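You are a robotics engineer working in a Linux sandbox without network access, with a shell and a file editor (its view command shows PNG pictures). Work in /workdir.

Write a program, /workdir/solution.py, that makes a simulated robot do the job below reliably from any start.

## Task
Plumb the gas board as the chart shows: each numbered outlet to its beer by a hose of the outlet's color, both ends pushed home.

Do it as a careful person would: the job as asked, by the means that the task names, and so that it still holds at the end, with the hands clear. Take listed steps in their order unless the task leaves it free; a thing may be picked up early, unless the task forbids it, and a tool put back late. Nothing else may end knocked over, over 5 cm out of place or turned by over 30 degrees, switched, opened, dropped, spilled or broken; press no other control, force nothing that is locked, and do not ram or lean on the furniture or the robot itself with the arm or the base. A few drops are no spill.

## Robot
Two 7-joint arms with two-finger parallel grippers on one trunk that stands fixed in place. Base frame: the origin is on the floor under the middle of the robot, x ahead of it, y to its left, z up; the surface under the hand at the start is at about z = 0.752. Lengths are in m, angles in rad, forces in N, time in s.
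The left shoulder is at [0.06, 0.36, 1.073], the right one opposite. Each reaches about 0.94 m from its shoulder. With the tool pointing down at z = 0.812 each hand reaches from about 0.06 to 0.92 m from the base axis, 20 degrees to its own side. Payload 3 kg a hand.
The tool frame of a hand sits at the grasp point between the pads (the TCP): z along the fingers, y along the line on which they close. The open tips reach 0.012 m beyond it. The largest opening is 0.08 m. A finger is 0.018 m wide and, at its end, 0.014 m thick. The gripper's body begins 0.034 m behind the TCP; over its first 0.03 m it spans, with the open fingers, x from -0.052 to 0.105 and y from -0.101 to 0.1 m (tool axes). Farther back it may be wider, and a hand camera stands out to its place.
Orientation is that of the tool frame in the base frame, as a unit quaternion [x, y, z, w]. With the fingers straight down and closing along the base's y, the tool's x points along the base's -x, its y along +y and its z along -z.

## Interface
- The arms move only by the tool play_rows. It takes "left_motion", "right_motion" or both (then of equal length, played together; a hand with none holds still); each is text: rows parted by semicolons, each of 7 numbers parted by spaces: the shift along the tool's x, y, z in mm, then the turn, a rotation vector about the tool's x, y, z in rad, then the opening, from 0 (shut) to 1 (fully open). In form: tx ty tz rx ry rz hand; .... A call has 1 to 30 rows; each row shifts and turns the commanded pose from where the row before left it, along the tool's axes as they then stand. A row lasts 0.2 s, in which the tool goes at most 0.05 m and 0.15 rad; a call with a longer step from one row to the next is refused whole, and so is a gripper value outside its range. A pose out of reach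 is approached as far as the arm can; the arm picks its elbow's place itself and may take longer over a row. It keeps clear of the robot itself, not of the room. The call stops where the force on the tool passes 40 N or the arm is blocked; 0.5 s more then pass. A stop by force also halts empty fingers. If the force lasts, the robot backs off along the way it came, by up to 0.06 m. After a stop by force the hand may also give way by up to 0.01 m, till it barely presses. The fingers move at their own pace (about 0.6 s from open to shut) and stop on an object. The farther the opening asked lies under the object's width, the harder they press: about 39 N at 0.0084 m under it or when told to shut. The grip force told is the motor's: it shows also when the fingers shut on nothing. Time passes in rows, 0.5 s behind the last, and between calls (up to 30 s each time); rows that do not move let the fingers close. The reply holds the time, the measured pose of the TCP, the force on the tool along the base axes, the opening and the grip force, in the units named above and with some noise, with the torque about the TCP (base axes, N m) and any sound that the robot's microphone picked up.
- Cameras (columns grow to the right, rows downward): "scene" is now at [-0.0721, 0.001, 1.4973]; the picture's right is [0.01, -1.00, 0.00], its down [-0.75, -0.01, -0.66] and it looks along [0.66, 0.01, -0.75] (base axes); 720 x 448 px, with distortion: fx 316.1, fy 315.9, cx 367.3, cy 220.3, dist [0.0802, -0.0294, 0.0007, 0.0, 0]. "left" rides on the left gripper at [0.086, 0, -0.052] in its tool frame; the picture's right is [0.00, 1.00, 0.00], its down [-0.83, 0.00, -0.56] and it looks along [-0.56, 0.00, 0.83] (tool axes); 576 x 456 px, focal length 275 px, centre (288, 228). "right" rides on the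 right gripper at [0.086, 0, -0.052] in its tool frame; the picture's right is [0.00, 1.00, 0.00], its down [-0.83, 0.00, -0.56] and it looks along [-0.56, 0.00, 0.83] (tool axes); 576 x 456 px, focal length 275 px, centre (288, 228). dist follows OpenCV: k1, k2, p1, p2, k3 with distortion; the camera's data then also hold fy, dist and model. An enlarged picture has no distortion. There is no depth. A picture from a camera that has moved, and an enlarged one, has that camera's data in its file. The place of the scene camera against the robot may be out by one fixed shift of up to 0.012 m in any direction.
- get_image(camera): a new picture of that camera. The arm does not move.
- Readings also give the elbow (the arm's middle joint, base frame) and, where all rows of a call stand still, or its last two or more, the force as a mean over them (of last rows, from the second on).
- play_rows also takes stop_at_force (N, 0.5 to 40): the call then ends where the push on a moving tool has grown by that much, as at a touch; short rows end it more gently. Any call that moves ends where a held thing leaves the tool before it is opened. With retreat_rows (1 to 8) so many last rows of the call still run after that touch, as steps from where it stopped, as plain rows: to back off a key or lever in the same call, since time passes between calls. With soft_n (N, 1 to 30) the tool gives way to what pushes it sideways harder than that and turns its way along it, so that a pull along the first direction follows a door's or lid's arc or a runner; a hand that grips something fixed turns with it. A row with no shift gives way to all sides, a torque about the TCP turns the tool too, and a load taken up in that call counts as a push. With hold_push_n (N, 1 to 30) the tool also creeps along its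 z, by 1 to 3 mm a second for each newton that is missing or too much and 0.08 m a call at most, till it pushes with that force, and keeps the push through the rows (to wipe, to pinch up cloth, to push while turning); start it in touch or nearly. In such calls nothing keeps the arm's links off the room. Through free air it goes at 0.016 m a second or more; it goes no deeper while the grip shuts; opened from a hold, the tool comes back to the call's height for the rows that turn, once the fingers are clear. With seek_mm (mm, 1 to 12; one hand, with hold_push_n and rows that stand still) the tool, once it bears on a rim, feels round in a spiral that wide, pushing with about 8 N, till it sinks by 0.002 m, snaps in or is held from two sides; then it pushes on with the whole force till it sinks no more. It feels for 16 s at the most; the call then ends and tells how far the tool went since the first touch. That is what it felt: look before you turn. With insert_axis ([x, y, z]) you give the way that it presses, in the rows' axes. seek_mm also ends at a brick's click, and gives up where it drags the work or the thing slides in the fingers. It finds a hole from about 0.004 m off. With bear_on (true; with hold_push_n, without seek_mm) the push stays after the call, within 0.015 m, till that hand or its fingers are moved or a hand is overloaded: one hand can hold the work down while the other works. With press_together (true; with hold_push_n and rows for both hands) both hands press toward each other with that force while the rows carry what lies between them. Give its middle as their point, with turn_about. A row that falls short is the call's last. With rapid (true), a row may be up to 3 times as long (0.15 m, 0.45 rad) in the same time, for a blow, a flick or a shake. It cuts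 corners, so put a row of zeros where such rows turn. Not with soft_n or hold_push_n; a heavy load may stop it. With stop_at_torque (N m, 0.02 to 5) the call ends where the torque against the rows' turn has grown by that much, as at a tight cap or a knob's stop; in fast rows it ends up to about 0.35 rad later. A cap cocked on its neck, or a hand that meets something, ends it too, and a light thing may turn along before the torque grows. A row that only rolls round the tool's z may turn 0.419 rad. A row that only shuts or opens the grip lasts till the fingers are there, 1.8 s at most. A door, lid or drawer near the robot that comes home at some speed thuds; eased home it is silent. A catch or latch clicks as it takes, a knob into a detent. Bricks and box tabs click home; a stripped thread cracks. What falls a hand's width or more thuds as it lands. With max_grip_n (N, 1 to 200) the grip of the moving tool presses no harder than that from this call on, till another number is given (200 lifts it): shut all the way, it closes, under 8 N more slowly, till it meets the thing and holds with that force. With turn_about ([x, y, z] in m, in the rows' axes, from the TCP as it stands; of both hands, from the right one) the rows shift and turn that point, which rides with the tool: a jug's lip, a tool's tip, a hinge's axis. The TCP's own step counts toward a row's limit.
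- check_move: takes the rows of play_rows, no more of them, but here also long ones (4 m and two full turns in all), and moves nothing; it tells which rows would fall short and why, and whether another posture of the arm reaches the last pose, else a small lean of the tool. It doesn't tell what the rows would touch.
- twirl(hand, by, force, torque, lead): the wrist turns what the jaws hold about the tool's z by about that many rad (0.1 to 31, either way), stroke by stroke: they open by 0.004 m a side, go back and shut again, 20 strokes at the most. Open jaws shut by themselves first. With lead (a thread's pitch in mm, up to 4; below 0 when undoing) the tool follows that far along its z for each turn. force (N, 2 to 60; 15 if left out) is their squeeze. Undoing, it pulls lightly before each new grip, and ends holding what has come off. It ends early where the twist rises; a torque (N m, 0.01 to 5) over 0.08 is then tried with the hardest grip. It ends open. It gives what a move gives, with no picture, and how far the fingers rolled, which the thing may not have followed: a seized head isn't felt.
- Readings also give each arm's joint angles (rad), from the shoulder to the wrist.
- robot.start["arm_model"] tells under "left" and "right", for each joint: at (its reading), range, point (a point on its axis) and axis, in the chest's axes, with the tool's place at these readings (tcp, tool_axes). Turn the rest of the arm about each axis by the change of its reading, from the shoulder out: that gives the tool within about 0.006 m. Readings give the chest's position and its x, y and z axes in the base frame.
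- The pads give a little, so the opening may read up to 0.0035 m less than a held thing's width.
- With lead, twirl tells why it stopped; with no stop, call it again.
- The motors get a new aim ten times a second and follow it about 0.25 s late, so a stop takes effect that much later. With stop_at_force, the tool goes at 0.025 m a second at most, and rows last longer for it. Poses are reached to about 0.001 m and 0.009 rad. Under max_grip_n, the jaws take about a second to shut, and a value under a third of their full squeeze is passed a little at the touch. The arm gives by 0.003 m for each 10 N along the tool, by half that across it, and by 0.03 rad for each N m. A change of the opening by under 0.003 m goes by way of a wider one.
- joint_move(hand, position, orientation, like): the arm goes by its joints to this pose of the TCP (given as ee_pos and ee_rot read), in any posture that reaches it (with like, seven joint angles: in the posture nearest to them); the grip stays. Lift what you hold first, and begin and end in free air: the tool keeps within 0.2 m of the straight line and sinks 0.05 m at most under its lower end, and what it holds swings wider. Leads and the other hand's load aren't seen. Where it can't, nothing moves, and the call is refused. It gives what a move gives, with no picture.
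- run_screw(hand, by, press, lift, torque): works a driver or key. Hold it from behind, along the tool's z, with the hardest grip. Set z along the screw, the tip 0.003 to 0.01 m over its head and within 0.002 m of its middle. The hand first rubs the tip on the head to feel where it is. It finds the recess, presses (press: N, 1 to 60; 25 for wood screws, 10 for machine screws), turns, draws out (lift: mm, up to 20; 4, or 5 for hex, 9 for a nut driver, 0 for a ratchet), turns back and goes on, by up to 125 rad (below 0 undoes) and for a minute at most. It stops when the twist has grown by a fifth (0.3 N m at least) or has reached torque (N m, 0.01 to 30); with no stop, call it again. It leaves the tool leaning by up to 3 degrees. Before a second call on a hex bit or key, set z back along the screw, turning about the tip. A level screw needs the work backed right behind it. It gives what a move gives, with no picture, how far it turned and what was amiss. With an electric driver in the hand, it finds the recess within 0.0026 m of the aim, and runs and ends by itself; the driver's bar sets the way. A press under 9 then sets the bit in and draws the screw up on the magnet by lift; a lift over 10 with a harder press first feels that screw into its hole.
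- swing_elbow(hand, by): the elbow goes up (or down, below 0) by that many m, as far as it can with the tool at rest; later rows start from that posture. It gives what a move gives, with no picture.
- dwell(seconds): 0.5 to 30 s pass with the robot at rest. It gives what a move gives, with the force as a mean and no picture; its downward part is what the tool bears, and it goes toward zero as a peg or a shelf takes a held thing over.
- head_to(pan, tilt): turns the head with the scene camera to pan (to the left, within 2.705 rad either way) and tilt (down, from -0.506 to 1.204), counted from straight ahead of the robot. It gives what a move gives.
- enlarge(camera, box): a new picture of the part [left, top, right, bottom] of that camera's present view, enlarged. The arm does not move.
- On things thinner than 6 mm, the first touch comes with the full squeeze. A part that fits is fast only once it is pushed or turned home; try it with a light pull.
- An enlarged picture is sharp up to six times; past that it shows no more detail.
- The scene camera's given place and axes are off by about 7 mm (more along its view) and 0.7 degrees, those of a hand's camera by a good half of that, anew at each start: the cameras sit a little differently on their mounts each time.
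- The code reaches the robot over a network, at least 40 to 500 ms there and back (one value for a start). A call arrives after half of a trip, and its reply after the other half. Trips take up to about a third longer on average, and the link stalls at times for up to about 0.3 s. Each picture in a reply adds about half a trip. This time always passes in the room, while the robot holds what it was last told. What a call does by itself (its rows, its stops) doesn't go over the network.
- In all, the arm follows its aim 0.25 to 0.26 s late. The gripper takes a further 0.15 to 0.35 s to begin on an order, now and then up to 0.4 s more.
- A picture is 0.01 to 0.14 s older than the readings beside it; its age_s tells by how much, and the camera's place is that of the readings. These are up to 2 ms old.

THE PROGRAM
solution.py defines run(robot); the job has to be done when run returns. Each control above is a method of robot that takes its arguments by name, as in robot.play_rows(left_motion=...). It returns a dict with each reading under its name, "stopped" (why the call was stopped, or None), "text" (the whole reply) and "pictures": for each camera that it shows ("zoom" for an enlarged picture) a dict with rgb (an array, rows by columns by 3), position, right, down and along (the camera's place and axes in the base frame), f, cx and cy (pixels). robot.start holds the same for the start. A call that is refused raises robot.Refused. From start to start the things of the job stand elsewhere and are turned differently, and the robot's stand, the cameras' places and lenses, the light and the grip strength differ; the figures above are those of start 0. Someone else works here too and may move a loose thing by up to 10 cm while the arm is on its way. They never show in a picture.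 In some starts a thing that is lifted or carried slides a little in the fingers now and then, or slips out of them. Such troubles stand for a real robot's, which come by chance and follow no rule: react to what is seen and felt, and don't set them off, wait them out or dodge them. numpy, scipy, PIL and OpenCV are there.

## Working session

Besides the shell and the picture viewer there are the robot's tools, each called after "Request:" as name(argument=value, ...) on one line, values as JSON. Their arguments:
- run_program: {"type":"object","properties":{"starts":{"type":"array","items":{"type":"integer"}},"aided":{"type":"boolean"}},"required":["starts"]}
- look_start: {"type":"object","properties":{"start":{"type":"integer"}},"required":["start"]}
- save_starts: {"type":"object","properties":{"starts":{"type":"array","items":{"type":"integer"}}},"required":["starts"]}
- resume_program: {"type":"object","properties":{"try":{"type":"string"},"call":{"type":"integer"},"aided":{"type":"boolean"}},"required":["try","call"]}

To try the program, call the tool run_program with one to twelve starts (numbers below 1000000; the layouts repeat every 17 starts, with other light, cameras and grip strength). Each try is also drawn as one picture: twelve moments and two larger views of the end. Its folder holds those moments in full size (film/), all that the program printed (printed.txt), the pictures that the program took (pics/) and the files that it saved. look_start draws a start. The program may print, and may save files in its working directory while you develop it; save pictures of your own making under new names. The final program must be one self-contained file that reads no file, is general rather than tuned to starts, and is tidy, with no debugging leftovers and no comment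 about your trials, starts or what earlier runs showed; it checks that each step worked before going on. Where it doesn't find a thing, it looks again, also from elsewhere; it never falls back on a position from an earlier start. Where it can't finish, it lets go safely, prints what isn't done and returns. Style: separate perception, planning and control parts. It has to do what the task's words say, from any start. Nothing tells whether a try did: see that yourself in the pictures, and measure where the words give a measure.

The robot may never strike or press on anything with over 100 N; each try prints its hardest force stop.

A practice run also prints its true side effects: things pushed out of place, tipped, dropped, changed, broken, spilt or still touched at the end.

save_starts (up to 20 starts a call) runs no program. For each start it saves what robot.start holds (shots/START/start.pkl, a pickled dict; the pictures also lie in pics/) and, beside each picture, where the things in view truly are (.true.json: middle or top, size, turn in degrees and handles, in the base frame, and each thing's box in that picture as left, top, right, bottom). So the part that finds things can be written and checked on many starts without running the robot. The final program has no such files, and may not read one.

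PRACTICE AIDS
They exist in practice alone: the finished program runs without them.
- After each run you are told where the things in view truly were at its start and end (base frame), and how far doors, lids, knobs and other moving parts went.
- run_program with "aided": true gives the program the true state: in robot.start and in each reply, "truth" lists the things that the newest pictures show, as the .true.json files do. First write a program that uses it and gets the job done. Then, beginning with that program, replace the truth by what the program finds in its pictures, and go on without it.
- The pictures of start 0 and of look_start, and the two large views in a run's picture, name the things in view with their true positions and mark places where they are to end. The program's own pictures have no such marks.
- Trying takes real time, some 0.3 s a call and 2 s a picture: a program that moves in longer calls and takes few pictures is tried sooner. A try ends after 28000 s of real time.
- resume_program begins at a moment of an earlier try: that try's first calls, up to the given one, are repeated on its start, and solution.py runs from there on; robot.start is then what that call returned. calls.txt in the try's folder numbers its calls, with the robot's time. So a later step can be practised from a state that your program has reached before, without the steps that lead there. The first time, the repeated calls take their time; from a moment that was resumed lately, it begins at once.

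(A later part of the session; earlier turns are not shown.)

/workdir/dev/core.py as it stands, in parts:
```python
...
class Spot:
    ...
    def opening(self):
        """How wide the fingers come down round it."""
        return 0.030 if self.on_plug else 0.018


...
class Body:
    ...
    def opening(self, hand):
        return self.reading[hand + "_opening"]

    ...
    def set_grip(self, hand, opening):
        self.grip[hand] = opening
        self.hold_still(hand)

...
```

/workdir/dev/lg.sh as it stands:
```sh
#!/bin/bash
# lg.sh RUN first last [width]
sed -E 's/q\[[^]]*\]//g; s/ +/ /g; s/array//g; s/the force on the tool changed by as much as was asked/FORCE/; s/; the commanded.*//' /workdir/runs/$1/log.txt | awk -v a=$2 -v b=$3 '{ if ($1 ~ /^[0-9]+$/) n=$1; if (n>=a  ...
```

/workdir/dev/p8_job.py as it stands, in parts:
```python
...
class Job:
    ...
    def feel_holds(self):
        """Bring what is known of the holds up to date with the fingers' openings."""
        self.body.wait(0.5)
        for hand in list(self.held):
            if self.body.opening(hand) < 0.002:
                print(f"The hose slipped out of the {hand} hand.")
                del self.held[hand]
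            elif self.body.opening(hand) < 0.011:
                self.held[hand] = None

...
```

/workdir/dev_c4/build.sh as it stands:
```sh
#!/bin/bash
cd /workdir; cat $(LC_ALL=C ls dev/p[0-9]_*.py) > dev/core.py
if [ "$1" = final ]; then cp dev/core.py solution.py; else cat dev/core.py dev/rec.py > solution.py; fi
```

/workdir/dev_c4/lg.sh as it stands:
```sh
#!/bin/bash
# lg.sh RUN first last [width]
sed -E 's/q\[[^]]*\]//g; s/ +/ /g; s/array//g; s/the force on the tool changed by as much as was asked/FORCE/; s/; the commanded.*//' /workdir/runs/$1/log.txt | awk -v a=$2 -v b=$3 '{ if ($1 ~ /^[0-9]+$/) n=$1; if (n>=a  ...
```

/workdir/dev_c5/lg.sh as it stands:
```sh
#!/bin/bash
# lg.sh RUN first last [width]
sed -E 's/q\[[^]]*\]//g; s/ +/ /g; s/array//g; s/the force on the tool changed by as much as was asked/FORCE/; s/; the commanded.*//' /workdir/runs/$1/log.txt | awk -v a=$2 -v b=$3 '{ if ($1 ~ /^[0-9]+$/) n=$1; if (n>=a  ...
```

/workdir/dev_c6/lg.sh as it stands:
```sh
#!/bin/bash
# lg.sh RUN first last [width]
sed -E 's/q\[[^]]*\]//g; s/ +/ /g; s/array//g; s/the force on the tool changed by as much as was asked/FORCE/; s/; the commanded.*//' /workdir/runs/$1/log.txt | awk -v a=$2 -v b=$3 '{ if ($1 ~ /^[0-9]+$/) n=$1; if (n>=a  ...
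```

```bash
cd /workdir; bash dev/lg.sh 019_start562213 1 600 210 | sed 's/make_lines\///' | grep -B22 -A42 "slipped"
```

```text
 373 [582.3] take_up_work/fetch_hose | r [ 0.728 -0.477 0.757] F[ 0.1 0.5 -0.5] op 26.7 17.9 
 374 [584.1] take_up_work/fetch_hose | r [ 0.729 -0.477 0.754] F[ 0.1 -0.1 -0.6] op 26.7 17.9 
 375 [585.2] take_up_work/fetch_hose/set_grip/hold_still | r [ 0.729 -0.477 0.754] F[ 0. -0.1 -0.1] op 26.7 4.9 
 376 [589.0] take_up_work/fetch_hose/move | r [ 0.681 -0.479 1.089] F[-0.3 -0.3 0.4] op 26.7 4.9 
 377 [590.1] feel_holds/wait op 26.7 4.9 
 378 [593.5] take_free_plug/hold_up_for/set_out/move | r [ 0.552 -0.06 1.181] F[ 0.1 0.2 -0.5] op 26.7 4.9 
 379 [596.8] take_free_plug/hold_up_for/set_out/swing | l [0.601 0.2 1.056] F[-0.1 -0.4 -0.9] op 26.7 4.9 
 380 [603.4] take_free_plug/hold_up_for/wait op 26.7 4.9 
 381 [605.8] take_free_plug/look_from/move | l [0.555 0.099 0.997] F[-0.2 0.3 -0.3] op 59.9 4.9 
 382 take_free_plug/look_from/look picture 84 left
 383 [607.5] take_free_plug/look_from/move | l [0.646 0.1 0.997] F[-0.1 0.1 -0.3] op 59.9 4.9 
 384 take_free_plug/look_from/look picture 85 left
 seek_plugs 2.8s ('red', [(0.77, ([ 0.544, -0.055, 0.978]), ([ 0.49, -0.17, -0.86]))])
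 hanging_plug 2.8s (0.77, ([-0.0561, 0.0053, -0.0185]), ([ 0.4898, -0.1684, -0.8554]), '')
 385 [612.5] take_free_plug/move | l [ 0.547 -0.008 0.973] F[ 0.5 0.3 -0.1] op 39.8 4.9 
 386 take_free_plug/look picture 86 left
 387 [614.4] take_free_plug/settle/move | l [ 0.541 -0.062 0.982] F[0.3 0.3 0.7] op 39.8 4.9 
 388 [615.2] take_free_plug/settle/step | l [ 0.541 -0.061 0.982] F[ 0.2 -0.6 -0.1] op 39.8 4.9 
 389 [616.3] take_free_plug/set_grip/hold_still | l [ 0.541 -0.061 0.982] F[0. 0.2 0.3] op 16.9 4.9 
 390 take_free_plug/measure_hold/look picture 87 left
 held_plug 0.5s (([-0.3, 0. , -4.5]), -1.9, 'was', ([2., 0., 0.]), '')
 391 [618.0] feel_holds/wait op 0.3 4.9 
## The hose slipped out of the left hand.
 392 [618.8] take_free_plug/hold_up_for/back_off/step | l [ 0.541 -0.061 0.982] F[ 0.2 0.4 -0.4] op 0.3 4.9 STOP stopped in row 1 (left hand): the held thing left the tool
 393 [620.0] take_free_plug/hold_up_for/set_out/move | r [ 0.552 -0.06 1.182] F[ 0. -0.6 -0.9] op 0.3 4.9 
 394 [623.8] take_free_plug/hold_up_for/set_out/move | l [0.601 0.2 1.057] F[ 0.2 -0.2 0.1] op 60.4 4.9 
 395 [630.3] take_free_plug/hold_up_for/wait op 60.4 4.9 
 396 [632.7] take_free_plug/look_from/move | l [0.554 0.099 0.996] F[ 0.2 0.8 -0.7] op 60.4 4.9 
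 397 take_free_plug/look_from/look picture 88 left
 398 [634.7] take_free_plug/look_from/move | l [0.645 0.1 0.996] F[ 0. 0.6 -0.1] op 60.4 4.9 
 399 take_free_plug/look_from/look picture 89 left
 seek_plugs 2.9s ('red', [])
 hanging_plug 2.9s None
## Setback: no plug is seen to hang still from the hose
 400 [638.7] feel_holds/wait op 60.4 4.9 
 401 [640.3] take_free_plug/hold_up_for/back_off/step | l [0.646 0.219 0.995] F[-0.8 0.1 0.2] op 60.4 4.9 
 402 [641.5] take_free_plug/hold_up_for/set_out/move | r [ 0.552 -0.06 1.181] F[-0.4 1.1 -0.1] op 60.4 4.9 
 403 [644.1] take_free_plug/hold_up_for/set_out/move | l [0.601 0.201 1.058] F[ 0.2 0.7 -0.6] op 60.4 4.9 
 404 [650.7] take_free_plug/hold_up_for/wait op 60.4 4.9 
 405 [653.1] take_free_plug/look_from/move | l [0.556 0.101 0.995] F[ 0.3 -0.8 0.9] op 60.4 4.9 
 406 take_free_plug/look_from/look picture 90 left
 407 [654.9] take_free_plug/look_from/move | l [0.644 0.1 0.997] F[ 0.5 -0.8 0.5] op 60.4 4.9 
 408 take_free_plug/look_from/look picture 91 left
 seek_plugs 3.3s ('red', [(0.9, ([ 0.544, -0.062, 0.979]), ([ 0.5 , -0.09, -0.86]))])
 hanging_plug 3.3s (0.9, ([-0.0561, -0.0022, -0.0173]), ([ 0.5027, -0.0855, -0.8603]), '')
 409 [661.0] take_free_plug/move | l [ 0.547 -0.016 0.977] F[-0.3 0.9 -0.1] op 40.6 4.9 
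 410 take_free_plug/look picture 92 left
 411 [662.4] take_free_plug/settle/move | l [ 0.543 -0.06 0.981] F[-0.8 0. -0.1] op 40.6 4.9 
 412 [663.2] take_free_plug/settle/step | l [ 0.544 -0.059 0.98 ] F[-0.1 0.5 -0.3] op 40.6 4.9 
 413 [664.4] take_free_plug/set_grip/hold_still | l [ 0.544 -0.059 0.98 ] F[0.1 0. 0. ] op 16.5 4.9 
 414 take_free_plug/measure_hold/look picture 93 left
 held_plug 0.5s (([2. , 0. , 0.5]), -0.1, 'was', ([2., 0., 0.]), '')
 415 [666.1] feel_holds/wait op 16.5 4.9 
 416 [667.5] let_end_hang | l [ 0.545 -0.059 1.031] F[ 0.6 0.3 -0.3] | r [ 0.552 -0.06 1.231] F[-0.2 0.2 0.1] op 16.5 4.9 
 417 [669.5] let_end_hang | r [ 0.543 -0.208 1.116] F[ 0.1 -0.2 0. ] op 16.5 4.9 
 418 [671.2] let_end_hang/set_grip/hold_still | r [ 0.543 -0.208 1.116] F[-0.1 0.3 0.1] op 16.5 59.9 
 419 [672.8] let_end_hang/step | r [ 0.545 -0.286 1.176] F[-0.3 -0.7 -0.1] op 16.5 59.9 
 420 [674.8] let_end_hang/park/swing | r [ 0.36 -0.55 1.05] F[ 0.5 -0.3 -0.4] op 16.5 59.9 
 421 [675.8] feel_holds/wait op 16.5 59.9 
 422 [677.2] take_free_plug/hold_up_for/rise | l [ 0.543 -0.059 1.082] F[-0.3 0.5 -0.7] op 16.5 59.9 
 423 take_free_plug/hold_up_for/measure_hold/look picture 94 left
 held_plug 0.7s (([2.2, 0. , 0.7]), -0.2, 'was', ([2. , 0. , 0.5]), '')
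 424 [684.2] take_free_plug/hold_up_for/set_out/swing | l [0.553 0.061 1.182] F[ 0.1 0. -0.2] op 16.5 59.9 
 425 [687.8] take_free_plug/hold_up_for/set_out/swing | r [ 0.599 -0.2 1.056] F[0.4 0.5 0.8] op 16.5 59.9 
 426 [690.1] take_free_plug/look_from/move | r [ 0.555 -0.1 0.998] F[-0.2 0.1 0.2] op 16.5 59.9 
```

```bash
cd /workdir; python3 - <<'E'
def sub(p, old, new):
    s=open(p).read(); assert s.count(old)==1,(p,old,s.count(old)); open(p,'w').write(s.replace(old,new))
sub('dev/p8_job.py','''                del self.held[hand]
            elif self.body.opening(hand) < 0.011:''','''                del self.held[hand]
                self.body.set_grip(hand, 0.027)
            elif self.body.opening(hand) < 0.011:''')
E
cat dev/p2_view.py dev/p3_chart.py
```

```text
# ----------------------------------------------------------------------------------------------
# Perception: pictures
# ----------------------------------------------------------------------------------------------

class View:
    """A picture without distortion, and the pose of its camera (right, down, along)."""

    def __init__(self, picture, mount_error=None, gains=1.0):
        self.rgb = np.clip(picture["rgb"] * gains, 0, 255).round().astype(np.uint8)
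        axes = np.array([picture[k] for k in ("right", "down", "along")], float).T
        self.told = Pose(np.array(picture["position"], float),
                         Rotation.from_matrix(axes).as_matrix())
        self.pose = self.told if mount_error is None else self.told.nudged(*mount_error)
        self.f = picture["f"]
        self.centre = np.array([picture["cx"], picture["cy"]]) - 0.5

    def project(self, points, pose=None):
        q = (pose or self.pose).local(points)
        return self.centre + self.f * q[..., :2] / np.maximum(q[..., 2:], 1e-3)

    def sample(self, points, image=None):
        """The picture (or a map made from it) at a 2-d array of points in the room."""
        return values_at(self.rgb if image is None else image, self.project(points))

    def around(self, point, radius, step):
        """The part of the picture about a point, scaled so that a pixel there spans a step."""
        part, size = copy.copy(self), int(2 * radius / step)
        part.f = self.pose.local(point)[2] / step
        scale = part.f / self.f
        shift = size / 2 - scale * self.project(point)
        part.centre = scale * self.centre + shift
        smooth = self.rgb if scale > 0.7 else cv2.blur(self.rgb, (int(0.5 / scale) * 2 + 1,) * 2)
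        part.rgb = cv2.warpAffine(smooth, np.column_stack([scale * np.eye(2), shift]), (size, size),
                                  borderMode=cv2.BORDER_REPLICATE)
        return part

    def without(self, *things):
        """This view, with the things (each given by its corners) painted white."""
        rest = copy.copy(self)
        rest.rgb = np.array(self.rgb, order="C")
        for points in things:
            hull = cv2.convexHull(self.project(points).round().astype(np.int32))
            cv2.fillConvexPoly(rest.rgb, hull, (255, 255, 255))
        return rest


class Grid:
    """A level grid over the table: rows along x, columns along y."""

    def __init__(self, low, high, step):
        self.low, self.step = np.asarray(low, float)[:2], step
        self.axes = [np.arange(a, b, step) for a, b in zip(low[:2], high[:2])]

    def points(self, z):
        x, y = np.meshgrid(*self.axes, indexing="ij")
        return np.stack([x, y, np.full_like(x, z)], -1)

    def place(self, cell):
        return self.low + self.step * np.asarray(cell, float)


def ramp(x, low, high):
    return np.clip((x - low) / (high - low), 0, 1).astype(np.float32)


def hose_colours(rgb):
    """How red and how blue each pixel is, from 0 to 1."""
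    r, g, b = np.moveaxis(rgb.astype(np.float32), -1, 0) + 8
    return {"red": ramp((r - g) / r, 0.40, 0.60) * ramp((g - b) / (abs(r - b) + 1), 0.40, 0.25),
            "blue": ramp((b - r) / b, 0.25, 0.50)}


def values_at(image, pixels):
    pixels = pixels.astype(np.float32)
    return cv2.remap(image, pixels[..., 0], pixels[..., 1], cv2.INTER_LINEAR)


def climb(score, mean, scatter, counts):
    """Raise a score by rounds of random tries, each drawn from the best of the round before."""
    random = np.random.default_rng(0)
    for count in counts:
        tried = mean + random.standard_normal((count, len(mean))) @ scatter.T
        gains = tried[np.argsort(-score(tried))[:20]] - mean
        mean = mean + gains.mean(0)
        scatter = np.linalg.cholesky(gains.T @ gains / len(gains) + 0.1 * scatter @ scatter.T)
    return mean, scatter


def box_mean(image, step, x, y, half_x, half_y):
    """At each cell of a grid's image, the mean over a box whose middle lies x, y from the cell."""
    size = [2 * round(half / step - 0.5) + 1 for half in (half_y, half_x)]
    return np.roll(cv2.blur(image, size), (-round(x / step), -round(y / step)), (0, 1))


# ----------------------------------------------------------------------------------------------
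# Perception: the board, and the cameras' true places
# ----------------------------------------------------------------------------------------------

def label_strength(rgb, bar):
    """High on a bar's labels (coloured for outlets, white for beers) and low around them."""
    c = rgb.astype(np.float32) + 10
    if bar == BEERS:
        return np.sqrt(c.min(-1) / 255)
    yellow = np.clip(np.minimum(c[..., 0], c[..., 1]) - c[..., 2], 0, None)
    return (abs(c[..., 0] - c[..., 2]) - yellow) / c.max(-1)


def label_borders(strength, step, bar, band):
    """For a label about each cell, the fall in strength across each of its four borders."""
    hx, hy = LABEL_HALF[bar]
    borders = []
    for sx, sy in ((1, 0), (-1, 0), (0, 1), (0, -1)):
        size = (band if sx else hx - 0.003, band if sy else hy - 0.003)
        inner, outer = (box_mean(strength, step, sx * (hx + d), sy * (hy + d), *size)
                        for d in (-band, band))
        borders.append(inner - outer)
    return borders


def find_board(view):
    """The board's rough frame by its two rows of labels, or None."""
    grid = Grid((-0.45, -0.7), (0.45, 0.7), 0.003)
    best, board = 0.2, None
    for heading in np.radians(np.arange(-32, 33)):
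        frame = Pose(np.array([0.7, 0.0, PLATE_Z]), turn(UP * heading))
        top, score = view.sample(frame.apply(grid.points(BAR_TOP))), 0
        for bar in (OUTLETS, BEERS):
            borders = label_borders(label_strength(top, bar), grid.step, bar, 0.003)
            label = np.mean(borders, 0) + np.minimum(borders[0], borders[1])
            label = np.sqrt(np.maximum(cv2.dilate(label, np.ones((3, 3))), 0))
            row = [np.roll(label, (-round(x / grid.step), -round(LABEL_Y[bar] / grid.step)), (0, 1))
                   for x in SOCKET_X]
            score = score + cv2.dilate(np.mean(row, 0) + np.min(row, 0), np.ones((1, 3))) / 4
        score = cv2.blur(score, (3, 3))
        cell = np.unravel_index(score.argmax(), score.shape)
        if score[cell] > best:
            best, board = score[cell], frame.nudged([*grid.place(cell), 0])
    return board


def peak(values):
    """Where a row of values is highest, to a fraction of a step; None if at either end."""
    k = int(np.argmax(values))
    if k in (0, len(values) - 1):
        return None
    before, top, after = values[k - 1:k + 2]
    return k + (before - after) / min(2 * (before + after - 2 * top), -1e-9)


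def label_marks(view, board, reach, slack):
    """The labels whose four borders show, as (middle in the board's frame, pixel).

    A row of labels may be out of place by the reach, and a label's borders by the slack.
    """
    marks, step = [], 0.0005
    near = int(slack / step)
    for bar, (hx, hy) in enumerate(LABEL_HALF):
        rim = np.array([hx, hy]) + reach + slack + 0.004
        grid = Grid([SOCKET_X[-1], LABEL_Y[bar]] - rim, [SOCKET_X[0], LABEL_Y[bar]] + rim, step)
        strength = label_strength(view.sample(board.apply(grid.points(BAR_TOP))), bar)
        borders = label_borders(strength, step, bar, 0.001)
        whole, n = np.sum(borders, 0), int(reach / step)
        cells = np.round(([[x, LABEL_Y[bar]] for x in SOCKET_X] - grid.low) / step).astype(int)
        row = sum(whole[i - n:i + n + 1, j - n:j + n + 1] for i, j in cells)
        cells += np.array(np.unravel_index(row.argmax(), row.shape)) - n
        for x, (i, j) in zip(SOCKET_X, cells):
            across = [b[i - near:i + near + 1, j] for b in borders[:2]]
            across += [b[i, j - near:j + near + 1] for b in borders[2:]]
            peaks = [peak(values) for values in across]
            if None in peaks or min(values.max() for values in across) < 0.04:
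                continue
            peaks = np.reshape(peaks, (2, 2)) - near
            if np.ptp(peaks, axis=1).max() < near:
                seen = np.append(grid.place((i, j) + peaks.mean(1)), BAR_TOP)
                marks.append(([x, LABEL_Y[bar], BAR_TOP], view.project(board.apply(seen))))
    return marks


def white_gains(view, board):
    """The gains for red, green and blue that make the paper of the beers' labels grey."""
    half = np.array(LABEL_HALF[BEERS]) - 0.004
    label = Grid(-half, half, 0.003).points(BAR_TOP)
    paper = np.vstack([label + [x, LABEL_Y[BEERS], 0] for x in SOCKET_X])
    colours = view.sample(board.apply(paper)).reshape(-1, 3) + 1.0
    white = np.median(colours[colours.sum(1) >= np.median(colours.sum(1))], 0)
    return np.clip(white.mean() / white, 0.75, 1.3)


def calibrate(views, rough):
    """Fit the board's frame and each camera's mount error to the labels in all views.

    rough holds the board as each camera's first view has it; the fit begins with those views.
    Returns the frame, the errors, and for each camera how many marks agree with the fit.
    """
    cameras = list(views)
    spread = np.array([[0.01] * 3 + [0.012] * 3 if camera == "scene" else [0.004] * 3 + [0.007] * 3
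                       for camera in cameras])

    def unpack(x):
        return Pose(x[:3], turn(UP * x[3])), dict(zip(cameras, x[4:].reshape(-1, 2, 3)))

    def misses(x, found):
        frame, errors = unpack(x)
        return [view.project(frame.apply(points), view.told.nudged(*errors[camera])) - pixels
                for camera, view, points, pixels in found]

    def residuals(x, found):
        priors = np.append(x[4:] / spread.ravel(), (x[2] - PLATE_Z) / 0.0005)
        return np.concatenate([miss.ravel() for miss in misses(x, found)] + [0.25 * priors])

    first = rough["left"]
    x = np.concatenate([first.p, [heading_of(first.R[:, 0])], np.zeros(spread.size)])
    for most_views, reach, slack, loss, scale in ((1, 0.016, 0.007, "soft_l1", 1.0),
                                                  (None, 0.018, 0.005, "soft_l1", 1.0),
                                                  (None, 0.008, 0.004, "cauchy", 0.7),
                                                  (None, 0.002, 0.0025, "cauchy", 0.4)):
        found = []
        for camera in cameras:
            for view in views[camera][:most_views]:
                view.pose = view.told.nudged(*unpack(x)[1][camera])
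                marks = label_marks(view, rough[camera], reach, slack)
                if marks:
                    found.append((camera, view, *map(np.array, zip(*marks))))
        x = least_squares(residuals, x, args=(found,), loss=loss, f_scale=scale, x_scale=1e-3).x
        rough = dict.fromkeys(cameras, unpack(x)[0])
    agreeing = dict.fromkeys(cameras, 0)
    for (camera, *_), miss in zip(found, misses(x, found)):
        agreeing[camera] += int((np.linalg.norm(miss, axis=1) < 1.0).sum())
    return *unpack(x), agreeing


# ----------------------------------------------------------------------------------------------
# Perception: the chart
# ----------------------------------------------------------------------------------------------

@dataclass(eq=False)
class Line:
    """One row of the chart: the socket at either bar, and the colour of the hose."""
    number: int
    sockets: tuple
    colour: str
    seated: set = field(default_factory=set)     # the hands whose plug of it is home


def find_chart(view, board):
    """The chart's frame by its coloured boxes and lines, or None."""
    left, right = NUMBER_Y + NUMBER_HALF[0], NUMBER_Y - NUMBER_HALF[0]
    end = NAME_Y + NAME_HALF[0]
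    along = np.linspace(end + 0.005, right - 0.015, 4)
    inked = [(left - 0.005, 0), (right + 0.005, 0)] + [(y, -LINE_DROP) for y in along]
    blank = [(left + 0.005, 0), (right - 0.008, 0.005), (end - 0.006, -LINE_DROP)]
    blank += [(y, -0.02) for y in (NUMBER_Y, along[1], along[2])]
    spots = np.array([[0, y, row + z] for y, z in inked + blank for row in ROW_Z])
    signs = np.repeat([1, -1], len(spots) // 2) / (len(spots) // 2)
    ink = cv2.blur(label_strength(view.rgb, OUTLETS), (5, 5))

    def frames(tries):
        feet = board.apply(np.insert(tries[:, :2], 2, -PLATE_THICKNESS, axis=1))
        return feet, board.R @ turn(np.outer(tries[:, 2], UP)) @ turn(np.outer(tries[:, 3], ACROSS))

    def score(tries):
        feet, axes = frames(tries)
        return view.sample(spots @ axes.transpose(0, 2, 1) + feet[:, None], ink) @ signs

    tries = corners(np.arange(0.14, 0.42, 0.008), np.arange(-0.2, 0.2, 0.008),
                    np.radians(np.arange(-30, 31, 3)), [CHART_LEAN])
    best = tries[np.concatenate([score(part) for part in np.array_split(tries, 10)]).argmax()]
    best = climb(score, best, np.diag([0.005, 0.005, 0.03, 0.02]), (200,) * 8)[0][None]
    return Pose(*(part[0] for part in frames(best))) if score(best)[0] > 0.2 else None


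def patch(view, middle, right, up, half):
    """An upright picture of a flat rectangle in the room."""
    across, down = np.meshgrid(*(np.arange(-h, h, 0.0004) for h in half))
    return view.sample(middle + across[..., None] * right - down[..., None] * up)


def lettering(rgb, dark):
    """The print on a patch, cut to its extent and brought to one size and contrast."""
    grey = rgb.min(-1).astype(np.float32) * (-1 if dark else 1)
    ink = ramp(grey, *np.percentile(grey, (35, 97)) + [0, 1])
    rows, columns = (np.flatnonzero((ink > 0.6).sum(axis) > 2) for axis in (1, 0))
    if min(len(rows), len(columns)) < 4:
        return np.zeros((24, 96), np.float32)
    ink = ink[rows[0]:rows[-1] + 1, columns[0]:columns[-1] + 1]
    ink = cv2.resize(ink, (96, 24), interpolation=cv2.INTER_AREA)
    return ndimage.gaussian_filter(ink, (1, 1.2))


def likeness(a, b):
    """How well two prints agree, strip by strip, so that other letter widths do no harm."""
    def strip(image, first):
        part = image[:, first:first + 16].ravel()
        return unit(part - part.mean())

    return np.mean([max(strip(a, first) @ strip(b, other)
                        for other in range(max(first - 5, 0), min(first + 5, 80) + 1))
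                    for first in range(0, 81, 8)])


def pair_up(ours, theirs):
    """For each of our prints the index of its like among theirs; None if that's in doubt."""
    table = np.array([[likeness(a, b) for b in theirs] for a in ours])
    rows, match = linear_sum_assignment(-table)
    own = table[rows, match]
    swap_loss = own[:, None] + own - table[:, match] - table[:, match].T + np.eye(len(own))
    return match if swap_loss.min() > 0.1 and own.mean() > 0.5 else None


def read_chart(chart_view, chart, board_view, board):
    """The chart's lines, by matching its numbers and names with the labels; None if unreadable."""
    def printed(y, half):
        return [patch(chart_view, chart.apply([0, y, z]), -chart.R[:, 1], chart.R[:, 2],
                      np.array(half) - 0.003) for z in ROW_Z]

    def labelled(bar):
        return [patch(board_view, board.apply([x, LABEL_Y[bar], BAR_TOP]), -board.R[:, 1],
                      board.R[:, 0], np.array(LABEL_HALF[bar][::-1]) - 0.002) for x in SOCKET_X]

    numbers, outlets = printed(NUMBER_Y, NUMBER_HALF), labelled(OUTLETS)
    matches = [pair_up(*([lettering(rgb, dark) for rgb in group] for group in groups))
               for groups, dark in (((numbers, outlets), False),
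                                    ((printed(NAME_Y, NAME_HALF), labelled(BEERS)), True))]
    if any(match is None for match in matches):
        return None
    reds = [rgb[..., 0].mean() > rgb[..., 2].mean() for rgb in outlets]
    return [Line(row + 1, (outlet, beer), "red" if reds[outlet] else "blue")
            for row, (outlet, beer) in enumerate(zip(*matches))]
```

```bash
cd /workdir; cat dev/p4_plug.py dev/p4_q_hose.py
```

```text
# ----------------------------------------------------------------------------------------------
# Perception: plugs
# ----------------------------------------------------------------------------------------------

PLUG_SEEN = 0.68                     # the least score of a plug in plain view
HEX_CORNERS, HEX_FACES = (turn(np.outer(np.radians(np.arange(first, 360, 60)), ALONG))[:, :, 1]
                          for first in (0, 30))


@dataclass
class Plug:
    pose: Pose
    colour: str
    score: float


def part_maps(rgb, colour):
    """How much each pixel looks like hose of this colour, like a plug's body and like brass."""
    r, g, b = np.moveaxis(rgb.astype(np.float32), -1, 0) + 10
    top = np.maximum(r, b)
    tint = abs(r - b) / top
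    body = np.max([ramp(top, 45, 28), ramp(tint, 0.42, 0.22) * ramp(top, 170, 100),
                   ramp(tint, 0.2, 0.1) * ramp(top, 210, 150)], 0)
    brass = ramp((g - b) / g, 0.35, 0.65) * ramp(g / r, 0.62, 0.72) * ramp(r, 32, 55)
    return np.dstack([hose_colours(rgb)[colour], body, brass])


def soften(image):
    return cv2.blur(cv2.blur(image, (3, 3)), (3, 3))


def edge_map(rgb):
    """The colour gradient's tensor (xx, xy, yy), with dark parts weighted up."""
    dy, dx = np.gradient(soften(4 * np.sqrt(rgb.astype(np.float32) + 4)), axis=(0, 1))
    return np.dstack([np.einsum("ijk,ijk->ij", a, b) for a, b in ((dx, dx), (dx, dy), (dy, dy))])


class PlugSights:
    """Many poses of a plug as one view sees them. Vectors are in each plug's own frame."""

    def __init__(self, view, centres, axes):
        self.view, self.centres, self.axes = view, centres, axes
        self.sight = unit(np.einsum("nji,nj->ni", axes, view.pose.p - centres))
        self.toward = unit(self.sight * [0, 1, 1])
        self.side = np.cross(ALONG, self.toward)
        self.ahead = np.cross(self.sight, self.side)
        # The nearest points where the body is seen to meet the boot and the stem.
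        surface = BODY_FLAT / (self.toward @ HEX_FACES.T).max(1, keepdims=True)
        from_front = self.sight[:, :1] > 0
        self.heel = np.where(from_front, surface, BOOT_RADIUS) * self.toward - BODY_HALF * ALONG
        self.neck = np.where(from_front, STEM_RADIUS, surface) * self.toward + BODY_HALF * ALONG

    def pixels(self, points):
        return self.view.project(points @ self.axes.transpose(0, 2, 1) + self.centres[:, None])

    def edges(self):
        """The plug's edges (pose, edge, end, xyz) and how plainly each shows."""
        shown = ramp(self.sight @ HEX_FACES.T, 0.02, 0.15)
        front, back = (ramp(sign * self.sight[:, :1], 0.05, 0.2) for sign in (1, -1))
        ring, half = BODY_RADIUS * HEX_CORNERS, BODY_HALF * ALONG
        rim = np.stack([ring, np.roll(ring, -1, 0)], 1)
        body = np.concatenate([np.stack([ring - half, ring + half], 1), rim + half, rim - half])
        weights = [a + b - 1.4 * a * b for a, b in
                   ((shown, np.roll(shown, 1, 1)), (shown, front), (shown, back))]
        shoulder = (TIP_X - 0.002) * ALONG
        end = TIP_X * ALONG - TIP_FLAT * np.sign(self.sight[:, :1]) * self.toward
        base = half + np.clip(-self.sight[:, :1], 0, 1) * 0.01 * ALONG
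        stem = [(end - 0.0015 * self.side, end + 0.0015 * self.side)]
        stem += [(base + out * self.side, shoulder + out * self.side)
                 for out in (STEM_RADIUS, -STEM_RADIUS)]
        stem = np.moveaxis(np.array(stem), 2, 0)
        return (np.concatenate([np.broadcast_to(body, (len(stem), *body.shape)), stem], 1),
                np.concatenate(weights + [np.tile([4.0, 1.5, 1.5], (len(stem), 1))], 1))

    def edge_score(self, edge_image):
        edges, weights = self.edges()
        ends = self.pixels(edges.reshape(len(edges), -1, 3)).reshape(len(edges), -1, 2, 2)
        way = ends[:, :, 1] - ends[:, :, 0]
        tx, ty = np.moveaxis(unit(way), -1, 0)
        contrast = 0
        for t in (0.17, 0.5, 0.83):
            xx, xy, yy = np.moveaxis(values_at(edge_image, ends[:, :, 0] + t * way), -1, 0)
            across = np.sqrt(abs(xx * ty * ty - 2 * xy * tx * ty + yy * tx * tx))
            along = np.sqrt(abs(xx + yy - across ** 2))
            contrast = contrast + (across - along) / (across + along + 2.5) / 3
        weights = weights * np.linalg.norm(way, axis=-1)
        return (contrast * weights).sum(1) / weights.sum(1)

    def spots(self, maps, origins, aheads, sides):
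        """The three part maps, averaged over spots at these offsets from the origins."""
        points = [origin + a * self.ahead + s * self.side
                  for origin in origins for a in aheads for s in sides]
        return values_at(maps, self.pixels(np.stack(points, 1))).mean(1).T

    def part_score(self, maps):
        """Near 1 where boot, body and stem each show their colour, and nothing beside them does."""
        middle = [self.heel * (1 - t) + self.neck * t for t in (0.15, 0.5, 0.85)]
        boot = self.spots(maps, [self.heel], (-0.002, -0.005), (-0.0015, 0.0015))[0]
        hose, body, _ = self.spots(maps, middle, (0,), (-0.004, 0, 0.004))
        stem = self.spots(maps, [self.neck], (0.003, 0.008), (-0.002, 0.002))
        found = np.array([boot, body - hose, stem[2] - stem[0] - stem[1]])
        beside = (self.spots(maps, middle[1:2], (-0.005, 0.005), (-0.0125, 0.0125))[1]
                  + self.spots(maps, [self.heel], (-0.005,), (-0.008, 0.008))[0])
        return 0.2 * (found.sum(0) + found[:2].min(0) + 1 - beside)

    def rise(self, maps, origin, way):
        """By how much each part map is higher so far ahead of the origin than so far behind it."""
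        ahead, behind = (self.spots(maps, [origin], (x,), (-0.0012, 0.0012)) for x in (way, -way))
        return ahead - behind

    def junction_score(self, maps, step):
        """How sharply the body's colour gives way to the boot's and to the stem's."""
        boot, stem = self.rise(maps, self.heel, -2 * step), self.rise(maps, self.neck, 2 * step)
        return (boot[0] + stem[2]) / 2


def fit_plug(views, colour, start, spread, steps=(0.0008, 0.0004)):
    """The plug's pose near a start that best matches the views, searched from coarse to fine.

    The rows of spread are the shifts (base axes) and turns (the plug's own) to be tried.
    """
    mean, scatter = np.zeros(len(spread)), np.eye(len(spread))

    def poses(amounts):
        change = amounts @ spread
        return start.p + change[:, :3], start.R @ turn(change[:, 3:])

    def scores(amounts):
        for part, maps, edge_image in parts:
            sights = PlugSights(part, *poses(amounts))
            yield (sights.edge_score(edge_image) + 0.5 * sights.part_score(maps)
                   + 0.2 * sights.junction_score(maps, step))

    def merit(amounts):
        return sum(scores(amounts)) / len(views) - 0.002 * (amounts ** 2).sum(1)

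    counts = (900, 400, 300, 200, 200, 200, 200)
    for step in steps:
        reach = 0.036 + 2 * np.linalg.norm(scatter.T @ spread[:, :3])
        parts = [view.around(poses(mean[None])[0][0], reach, step) for view in views]
        parts = [(part, soften(part_maps(part.rgb, colour)), edge_map(part.rgb)) for part in parts]
        mean, scatter = climb(merit, mean, scatter, counts)
        counts = (200,) * 8
    centres, axes = poses(mean[None])
    return Plug(Pose(centres[0], axes[0]), colour, float(min(scores(mean[None]))[0]))


def spread_of(shifts, roll, pitch, yaw):
    """For fit_plug: these shifts, and turns of about these sizes."""
    rows = [[*shift, 0, 0, 0] for shift in shifts] + list(np.diag([0, 0, 0, roll, pitch, yaw]))
    return np.array([row for row in rows if np.any(row)], float)


def distinct(plugs, least):
    """The plugs that score more than the least, best first, each of them once."""
    kept = []
    for plug in sorted(plugs, key=lambda plug: -plug.score):
        if plug.score > least and all(gap(plug.pose, better.pose)[0] > 0.012 for better in kept):
            kept.append(plug)
    return kept


def guess_plugs(view, plane, grid, colour):
    """Rough poses, best first, of plugs that seem to lie in a plane's grid."""
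    maps = cv2.blur(part_maps(view.rgb, colour), (3, 3))
    points = plane.apply(grid.points(0.0))
    hose, body, _ = np.moveaxis(view.sample(points, maps), -1, 0)
    boots = points[(hose > 0.4) & (ndimage.maximum_filter(body, int(0.016 / grid.step)) > 0.5)]
    if not len(boots):
        return []
    axes = plane.R @ turn(np.outer(np.radians(np.arange(0, 360, 12)), UP))
    centres = boots + 0.017 * axes[:, None, :, 0]
    scores = np.array([PlugSights(view, row, np.tile(R, (len(row), 1, 1))).part_score(maps)
                       for row, R in zip(centres, axes)])
    for back in (0.007, 0.014):
        scores += view.sample(boots - back * axes[:, None, :, 0], maps)[..., 0] / 8
    guesses = []
    while len(guesses) < 10 and scores.max() > 0.65:
        k, n = np.unravel_index(scores.argmax(), scores.shape)
        guesses.append(Pose(centres[k, n], axes[k]))
        scores[:, np.linalg.norm(boots - boots[n], axis=1) < 0.009] = 0
        scores[np.linalg.norm(centres - centres[k, n], axis=2) < 0.009] = 0
    return guesses


def hose_cells(views, colour, low, high):
    """The points in a box at which all views show hose of this colour."""
    grid = Grid(low, high, 0.003)
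    cells = np.vstack([grid.points(z) for z in np.arange(low[2], high[2], grid.step)])
    shown = [view.sample(cells, cv2.blur(hose_colours(view.rgb)[colour], (3, 3))) for view in views]
    return cells[np.min(shown, 0) > 0.25]


def seek_plugs(views, colour, low, high, rises, known=()):
    """The plugs in a box that views from different places agree on, but for those at known places.

    rises is the range of the angle by which they may point above the level.
    """
    maps = [cv2.blur(part_maps(view.rgb, colour), (3, 3)) for view in views]
    for view, image in zip(views, maps):     # wood may look like brass, but is wider than a stem
        width = int(4 * STEM_RADIUS * view.f / view.pose.local((low + high) / 2)[2])
        image[..., 2] -= 0.6 * ndimage.grey_opening(image[..., 2], width)

    def agreed(points):
        return np.min([view.sample(points, image) for view, image in zip(views, maps)], 0)

    boots = hose_cells(views, colour, low, high)
    if not len(boots):
        return []
    boots = boots[::len(boots) // 8000 + 1]
    axes = np.array([turn(UP * heading) @ turn(-ACROSS * rise) for rise in np.arange(*rises, 0.22)
                     for heading in np.arange(0, 2 * np.pi, 0.22 / np.cos(rise))])
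    bodies, stems = (boots[:, None] + reach * axes[:, :, 0] for reach in (0.016, 0.035))
    likely = agreed(stems)[..., 2] + agreed(bodies) @ [-2, 0.5, -1]
    for place in known:
        likely[np.linalg.norm(bodies - place, axis=-1) < 0.014] = -9
    n, k = np.unravel_index(np.argsort(-likely, None)[:5000], likely.shape)
    centres, axes = bodies[n, k], axes[k]
    sights = [PlugSights(view, centres, axes) for view in views]
    scores = np.mean([sight.part_score(image) + sight.edge_score(edge_map(sight.view.rgb))
                      for sight, image in zip(sights, maps)], 0)
    plugs = []
    while len(plugs) < 7 and scores.max() > 0.4:
        best = scores.argmax()
        spread = spread_of(np.eye(3) * 0.003, 0.4, 0.15, 0.15)
        plugs.append(fit_plug(views, colour, Pose(centres[best], axes[best]), spread))
        taken = 0.018 if plugs[-1].score > PLUG_SEEN else 0.007
        scores[np.linalg.norm(centres - centres[best], axis=1) < taken] = 0
    return [plug for plug in distinct(plugs, 0.55)
            if all(np.linalg.norm(plug.pose.p - place) > 0.012 for place in known)]


# ----------------------------------------------------------------------------------------------
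# Perception: hoses that lie, hang, are held or are plugged in
# ----------------------------------------------------------------------------------------------

PLUG_OUTLINE = np.vstack([corners((-0.008, 0, 0.008), (-0.007, 0.007), (0,)),
                          corners((0.018, TIP_X), (0,), (0,))])


@dataclass
class Spot:
    """A place where a lying hose may be taken; the pose's x runs along it."""
    pose: Pose
    colour: str
    on_plug: bool
    uncovered: bool                  # the hose shows unbroken from one plug to the other
    from_end: float = 0.0

    @property
    def opening(self):
        """How wide the fingers come down round it."""
        return 0.030 if self.on_plug else 0.018


def straight_stretches(points):
    """Poses along the thin, straight parts of a level cloud of points."""
    tree, poses = cKDTree(points), []
    for seed in points[::6]:
        near = points[tree.query_ball_point(seed, 0.012)]
        middle = near.mean(0)
        if len(near) > 20 and all(np.linalg.norm(middle - pose.p) > 0.008 for pose in poses):
            spreads, ways = np.linalg.eigh(np.cov(near[:, :2].T))
            if spreads[0] < 0.003 ** 2 and spreads[1] > 0.0055 ** 2:
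                poses.append(Pose(middle, turn(UP * heading_of(ways[:, 1]))))
    return poses


def survey(view, floor, low, high):
    """The spots on hoses that lie on a part of a level floor, and points on all that lies there."""
    spots, litter = [], [np.zeros((0, 3))]
    grid = Grid(low, high, 0.0015)
    points = floor.apply(grid.points(TUBE_RADIUS))
    lying = spread_of(np.eye(3)[:2] * 0.003, 0.1, 0, 0.2)
    for colour, strength in hose_colours(view.sample(points)).items():
        guesses = guess_plugs(view, floor.shifted(UP * BODY_FLAT), Grid(low, high, 0.002), colour)
        plugs = [fit_plug([view], colour, guess, lying, (0.0007,)) for guess in guesses]
        plugs = distinct(plugs, 0.6)
        litter += [plug.pose.apply(PLUG_OUTLINE) for plug in plugs]
        pieces, count = ndimage.label(ndimage.binary_dilation(strength > 0.4), np.ones((3, 3)))
        for piece in (points[(pieces == k + 1) & (strength > 0.4)] for k in range(count)):
            if len(piece) < 25:
                continue
            litter.append(piece)
            ends = [plug for plug in plugs
                    if np.linalg.norm(piece - plug.pose.apply([-0.02, 0, 0]), axis=1).min() < 0.012]
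            spots += [Spot(plug.pose, colour, True, len(ends) == 2)
                      for plug in ends if plug.score > PLUG_SEEN]
            if len(piece) > (100 if ends else 400):
                spots += [Spot(pose, colour, False, len(ends) == 2,
                               min([0.15] + [gap(pose, plug.pose)[0] for plug in ends]))
                          for pose in straight_stretches(piece)]
    return spots, np.vstack(litter)


def depth_in_tube(view, colour, near):
    """How far each pixel lies inside hose of this colour, in radii of a tube near the point."""
    hose = (hose_colours(view.rgb)[colour] > 0.4).astype(np.uint8)
    radius = TUBE_RADIUS * view.f / view.pose.local(near)[2]
    return np.minimum(cv2.distanceTransform(hose, cv2.DIST_L2, 3) / radius, 1.3)


def spots_behind(views, plug):
    """The spots along the hose behind a plug, as far as the views agree on its course."""
    depths = [depth_in_tube(view, plug.colour, plug.pose.p) for view in views]
    bends = corners((0,), *[np.linspace(-0.5, 0.5, 11)] * 2)
    pose, spots, step = plug.pose.nudged(-ALONG * 0.02, UP * np.pi), [], 0.007
    for from_end in np.arange(0.02 + step, 0.15, step):
        ways = (pose.R @ turn(bends))[..., 0]
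        points = pose.p + ways[:, None] * step * np.array([[0.5], [1], [1.5]])
        inside = np.mean([view.sample(points, depth) for view, depth in zip(views, depths)], (0, 2))
        best = np.argmax(inside - 0.4 * (bends ** 2).sum(1))
        if inside[best] < 0.55:
            break
        pose = frame_along(pose.p + step * ways[best], ways[best], UP)
        spots.append(Spot(pose, plug.colour, False, True, from_end))
    return spots


def survey_in_depth(views, low, high, seated):
    """As survey, but for hoses at any height in a box, less the plugs at the seated poses."""
    spots, litter = [], [pose.apply(PLUG_OUTLINE) for pose in seated]
    for colour in COLOURS:
        litter.append(hose_cells(views, colour, low, high))
        for plug in seek_plugs(views, colour, low, high, (-0.9, 0.7), [pose.p for pose in seated]):
            litter.append(plug.pose.apply(PLUG_OUTLINE))
            if plug.score > PLUG_SEEN - 0.05:
                spots += [Spot(plug.pose, colour, True, True), *spots_behind(views, plug)]
    return spots, np.vstack(litter)


def fit_tube(views, colour, start):
    """A stretch of hose near a start as the views show it, or None."""
    depths = [depth_in_tube(view, colour, start.p) for view in views]
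    x = np.linspace(-0.01, 0.01, 5)

    def score(tries):
        side, up, yaw = tries.T[..., None]
        points = start.apply(np.stack(np.broadcast_arrays(x, side + yaw * x, up), -1))
        inside = [view.sample(points, depth).mean(1) for view, depth in zip(views, depths)]
        return np.mean(inside, 0) - (up[:, 0] / 0.03) ** 2

    best = climb(score, np.zeros(3), np.diag([0.004, 0.003, 0.15]), (300,) * 6)[0]
    return start.nudged([0, *best[:2]], UP * best[2]) if score(best[None])[0] > 0.6 else None


def refit_spot(views, spot):
    """A spot's pose by close views, or None if the hose isn't there."""
    if not spot.on_plug:
        return fit_tube(views, spot.colour, spot.pose)
    plug = fit_plug(views, spot.colour, spot.pose, spread_of(np.eye(3) * 0.003, 0.3, 0.1, 0.1))
    return plug.pose if plug.score > PLUG_SEEN - 0.08 else None


def hanging_plug(views, colour, near):
    """The lowest plug that hangs about a point, or None."""
    low, high = near - [0.13, 0.11, 0.08], near + [0.13, 0.11, 0.12]
    plugs = seek_plugs(views, colour, low, high, (-1.45, -0.3))
    return max(plugs, key=lambda plug: plug.score - 5 * plug.pose.p[2], default=None)


def centred(held):
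    """A plug's pose in the tool frame as the jaws leave it: midway between them and along them."""
    flat = np.array([1.0, 0.0, 1.0])
    return frame_along(held.p * flat, unit(held.R[:, 0] * flat), -UP)


def held_plug(view, tool, colour, expected):
    """The pose of the plug between the fingers, in the tool frame; None if none shows there.

    One view says little about the depth, so that is kept close to what was expected.
    """
    start = tool @ expected
    sight, between = unit(start.p - view.pose.p), tool.R[:, 1]

    def fit(shift, depth, pitch):
        shifts = [np.cross(sight, between) * shift, sight * depth, between * 0.001]
        return fit_plug([view], colour, start, spread_of(shifts, 0.4, pitch, 0.01),
                        (0.0006, 0.0003, 0.0002))

    stayed, slid = fit(0.001, 0.0003, 0.04), fit(0.005, 0.0008, 0.2)
    plug = slid if slid.score > stayed.score + 0.04 else stayed
    return centred(tool.inverse() @ plug.pose) if plug.score > 0.5 else None


def standing_out(view, colour, home):
    """How far a plug stands out from its home in a socket, by its boot; infinite if none shows."""
    offsets = np.arange(-0.003, SOCKET_DEPTH, 0.0005)
    part = view.around(home.p, 0.05, 0.0004)
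    sights = PlugSights(part, home.apply(np.outer(offsets, -ALONG)),
                        np.tile(home.R, (len(offsets), 1, 1)))
    maps = soften(part_maps(part.rgb, colour))
    sharpness = np.mean([sights.rise(maps, sights.heel, -way)[0] for way in (0.0008, 0.0025)], 0)
    return offsets[sharpness.argmax()] if sharpness.max() > 0.3 else np.inf
```

```bash
cd /workdir; cat dev/p5_arm.py; cat dev/build.sh; cat dev/rec_drop.py
```

```text
# ----------------------------------------------------------------------------------------------
# Planning: the arms' postures
# ----------------------------------------------------------------------------------------------

class Arm:
    """One arm's kinematics, for many postures (rows of joint angles) at once."""

    def __init__(self, start, hand):
        model = start["arm_model"][hand]
        chest = Pose(np.array(start["chest position"]), np.array(start["chest axes"]).T)
        self.side = SIDE[HANDS.index(hand)]
        self.known = np.array(model["at"])
        self.low, self.high = np.array(model["range"]).T
        self.points, self.axes = chest.apply(model["point"]), unit(model["axis"]) @ chest.R.T
        self.tool = chest @ Pose(np.array(model["tcp"]), np.array(model["tool_axes"]).T)

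    def place(self, q):
        """The joints' places, the tool's places and axes, and the Jacobians."""
        turns = turn(((q - self.known)[..., None] * self.axes).reshape(-1, 3)).reshape(-1, 7, 3, 3)
        p, R = np.zeros((len(q), 3)), np.tile(np.eye(3), (len(q), 1, 1))
        joints, axes = np.zeros((2, len(q), 7, 3))
        for k, (point, axis) in enumerate(zip(self.points, self.axes)):
            joints[:, k], axes[:, k] = p + R @ point, R @ axis
            R = R @ turns[:, k]
            p = joints[:, k] - R @ point
        p = p + R @ self.tool.p
        twists = np.concatenate([np.cross(axes, p[:, None] - joints), axes], 2)
        return joints, p, R @ self.tool.R, twists.transpose(0, 2, 1)

    def steer(self, q, goal, steps):
        """Go toward a pose by the least joint motion, as the arm does; also the miss left."""
        for _ in range(steps):
            _, p, R, J = self.place(q)
            turns = Rotation.from_matrix(goal.R @ R.transpose(0, 2, 1)).as_rotvec()
            miss = np.hstack([goal.p - p, turns])
            Jt = J.transpose(0, 2, 1)
            change = (Jt @ np.linalg.solve(J @ Jt + 1e-4 * np.eye(6), miss[..., None]))[..., 0]
            change /= np.maximum(1, abs(change).max(1, keepdims=True) / 0.4)
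            q = np.clip(q + change, self.low, self.high)
        return q, np.linalg.norm(miss * [1, 1, 1, 0.2, 0.2, 0.2], axis=1)

    def ease(self, q):
        """About 1 for a free posture; 0 at a joint's end, a singularity, or with a link astray."""
        joints, _, _, J = self.place(q)
        elbow, wrist = joints[:, 3], joints[:, 4]
        return np.min([np.minimum(q - self.low, self.high - q).min(1) / 0.4,
                       (np.linalg.svd(J, compute_uv=False)[:, -1] - 0.02) / 0.08,
                       (elbow[:, 2] - 1.05) / 0.1, (wrist[:, 2] - 0.89) / 0.05,
                       (self.side * elbow[:, 1] - 0.12) / 0.1, (elbow[:, 0] + 0.15) / 0.1], 0)

    def follow(self, q, poses):
        """The least ease on the way through the poses from each posture, and where each ends."""
        least = self.ease(q)
        for pose in glide([poses])[0]:
            q, miss = self.steer(q, pose, 3)
            least = np.minimum(least, np.where(miss < 0.003, self.ease(q), -1))
        return least, q

    def best_posture(self, poses, now):
        """The posture at the first pose from which the rest goes easiest, and that ease."""
        seeds = np.random.default_rng(0).uniform([-1, -1, -1, 1, -2, 0.3, self.low[6]],
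                                                 [1.5, 1, 1, 2.6, 2, 2, self.high[6]], (48, 7))
        q, miss = self.steer(np.vstack([now, seeds]), poses[0], 25)
        q = q[(miss < 0.001) & (self.ease(q) > 0)]
        if not len(q):
            return now, -1.0
        least = self.follow(q, poses)[0]
        best = np.argmax(np.minimum(least, 1) - 0.04 * np.linalg.norm(q - now, axis=1))
        return q[best], least[best]
#!/bin/bash
# build.sh [final | drop "{0:'second'}"]
cd /workdir; cat $(LC_ALL=C ls dev/p[0-9]_*.py) > dev/core.py
if [ "$1" = final ]; then cp dev/core.py solution.py; else cat dev/core.py dev/rec.py > solution.py; fi
if [ "$1" = drop ]; then sed "s/__DROPS__/$2/" dev/rec_drop.py >> solution.py; fi


# ---- forced drops (development only) ----
_DROPS = __DROPS__      # {hose count: stage}
def _drop(job, hand):
    _log("## FORCED DROP", hand)
    job.body.reading = job.body.call("play_rows", **{hand + "_motion": "0 0 0 0 0 0 0.6;0 0 0 0 0 0 0.6;0 0 0 0 0 0 0.6;0 0 0 0 0 0 0.6"})
    job.body.reading = job.body.call("play_rows", **{hand + "_motion": "0 0 0 0 0 0 0"})
def _due(job, stage):
    k = 6 - len(job.open_lines())
    if _DROPS.get(k) == stage:
        del _DROPS[k]; return True
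def _before(name, stage, who):
    g = getattr(Job, name)
    def w(job, hand, *a):
        if (stage != "first" or len(job.held) == 2) and (stage != "second" or len(job.held) == 1) and _due(job, stage):
            _drop(job, who(hand)); raise Setback("forced")
        return g(job, hand, *a)
    setattr(Job, name, w)
_before("take_free_plug", "lift", other)
_before("plug_in", "first", lambda h: h)
_before("plug_in", "second", lambda h: h)
_before("plug_in_second", "waiting", lambda h: h)
_hp = hanging_plug
def hanging_plug(views, colour, near):
    if _due(_JOB, "show"):
        _drop(_JOB, next(iter(_JOB.held))); return None
    return _hp(views, colour, near)
```

```bash
cd /workdir; bash dev/build.sh drop "{0:'second',1:'first',2:'lift',3:'waiting',4:'show'}"; python3 tmp/lint.py; python3 -c "import ast;ast.parse(open('solution.py').read())"
```

```text
unused globals ['run']
unused methods []
unused attrs set()
```

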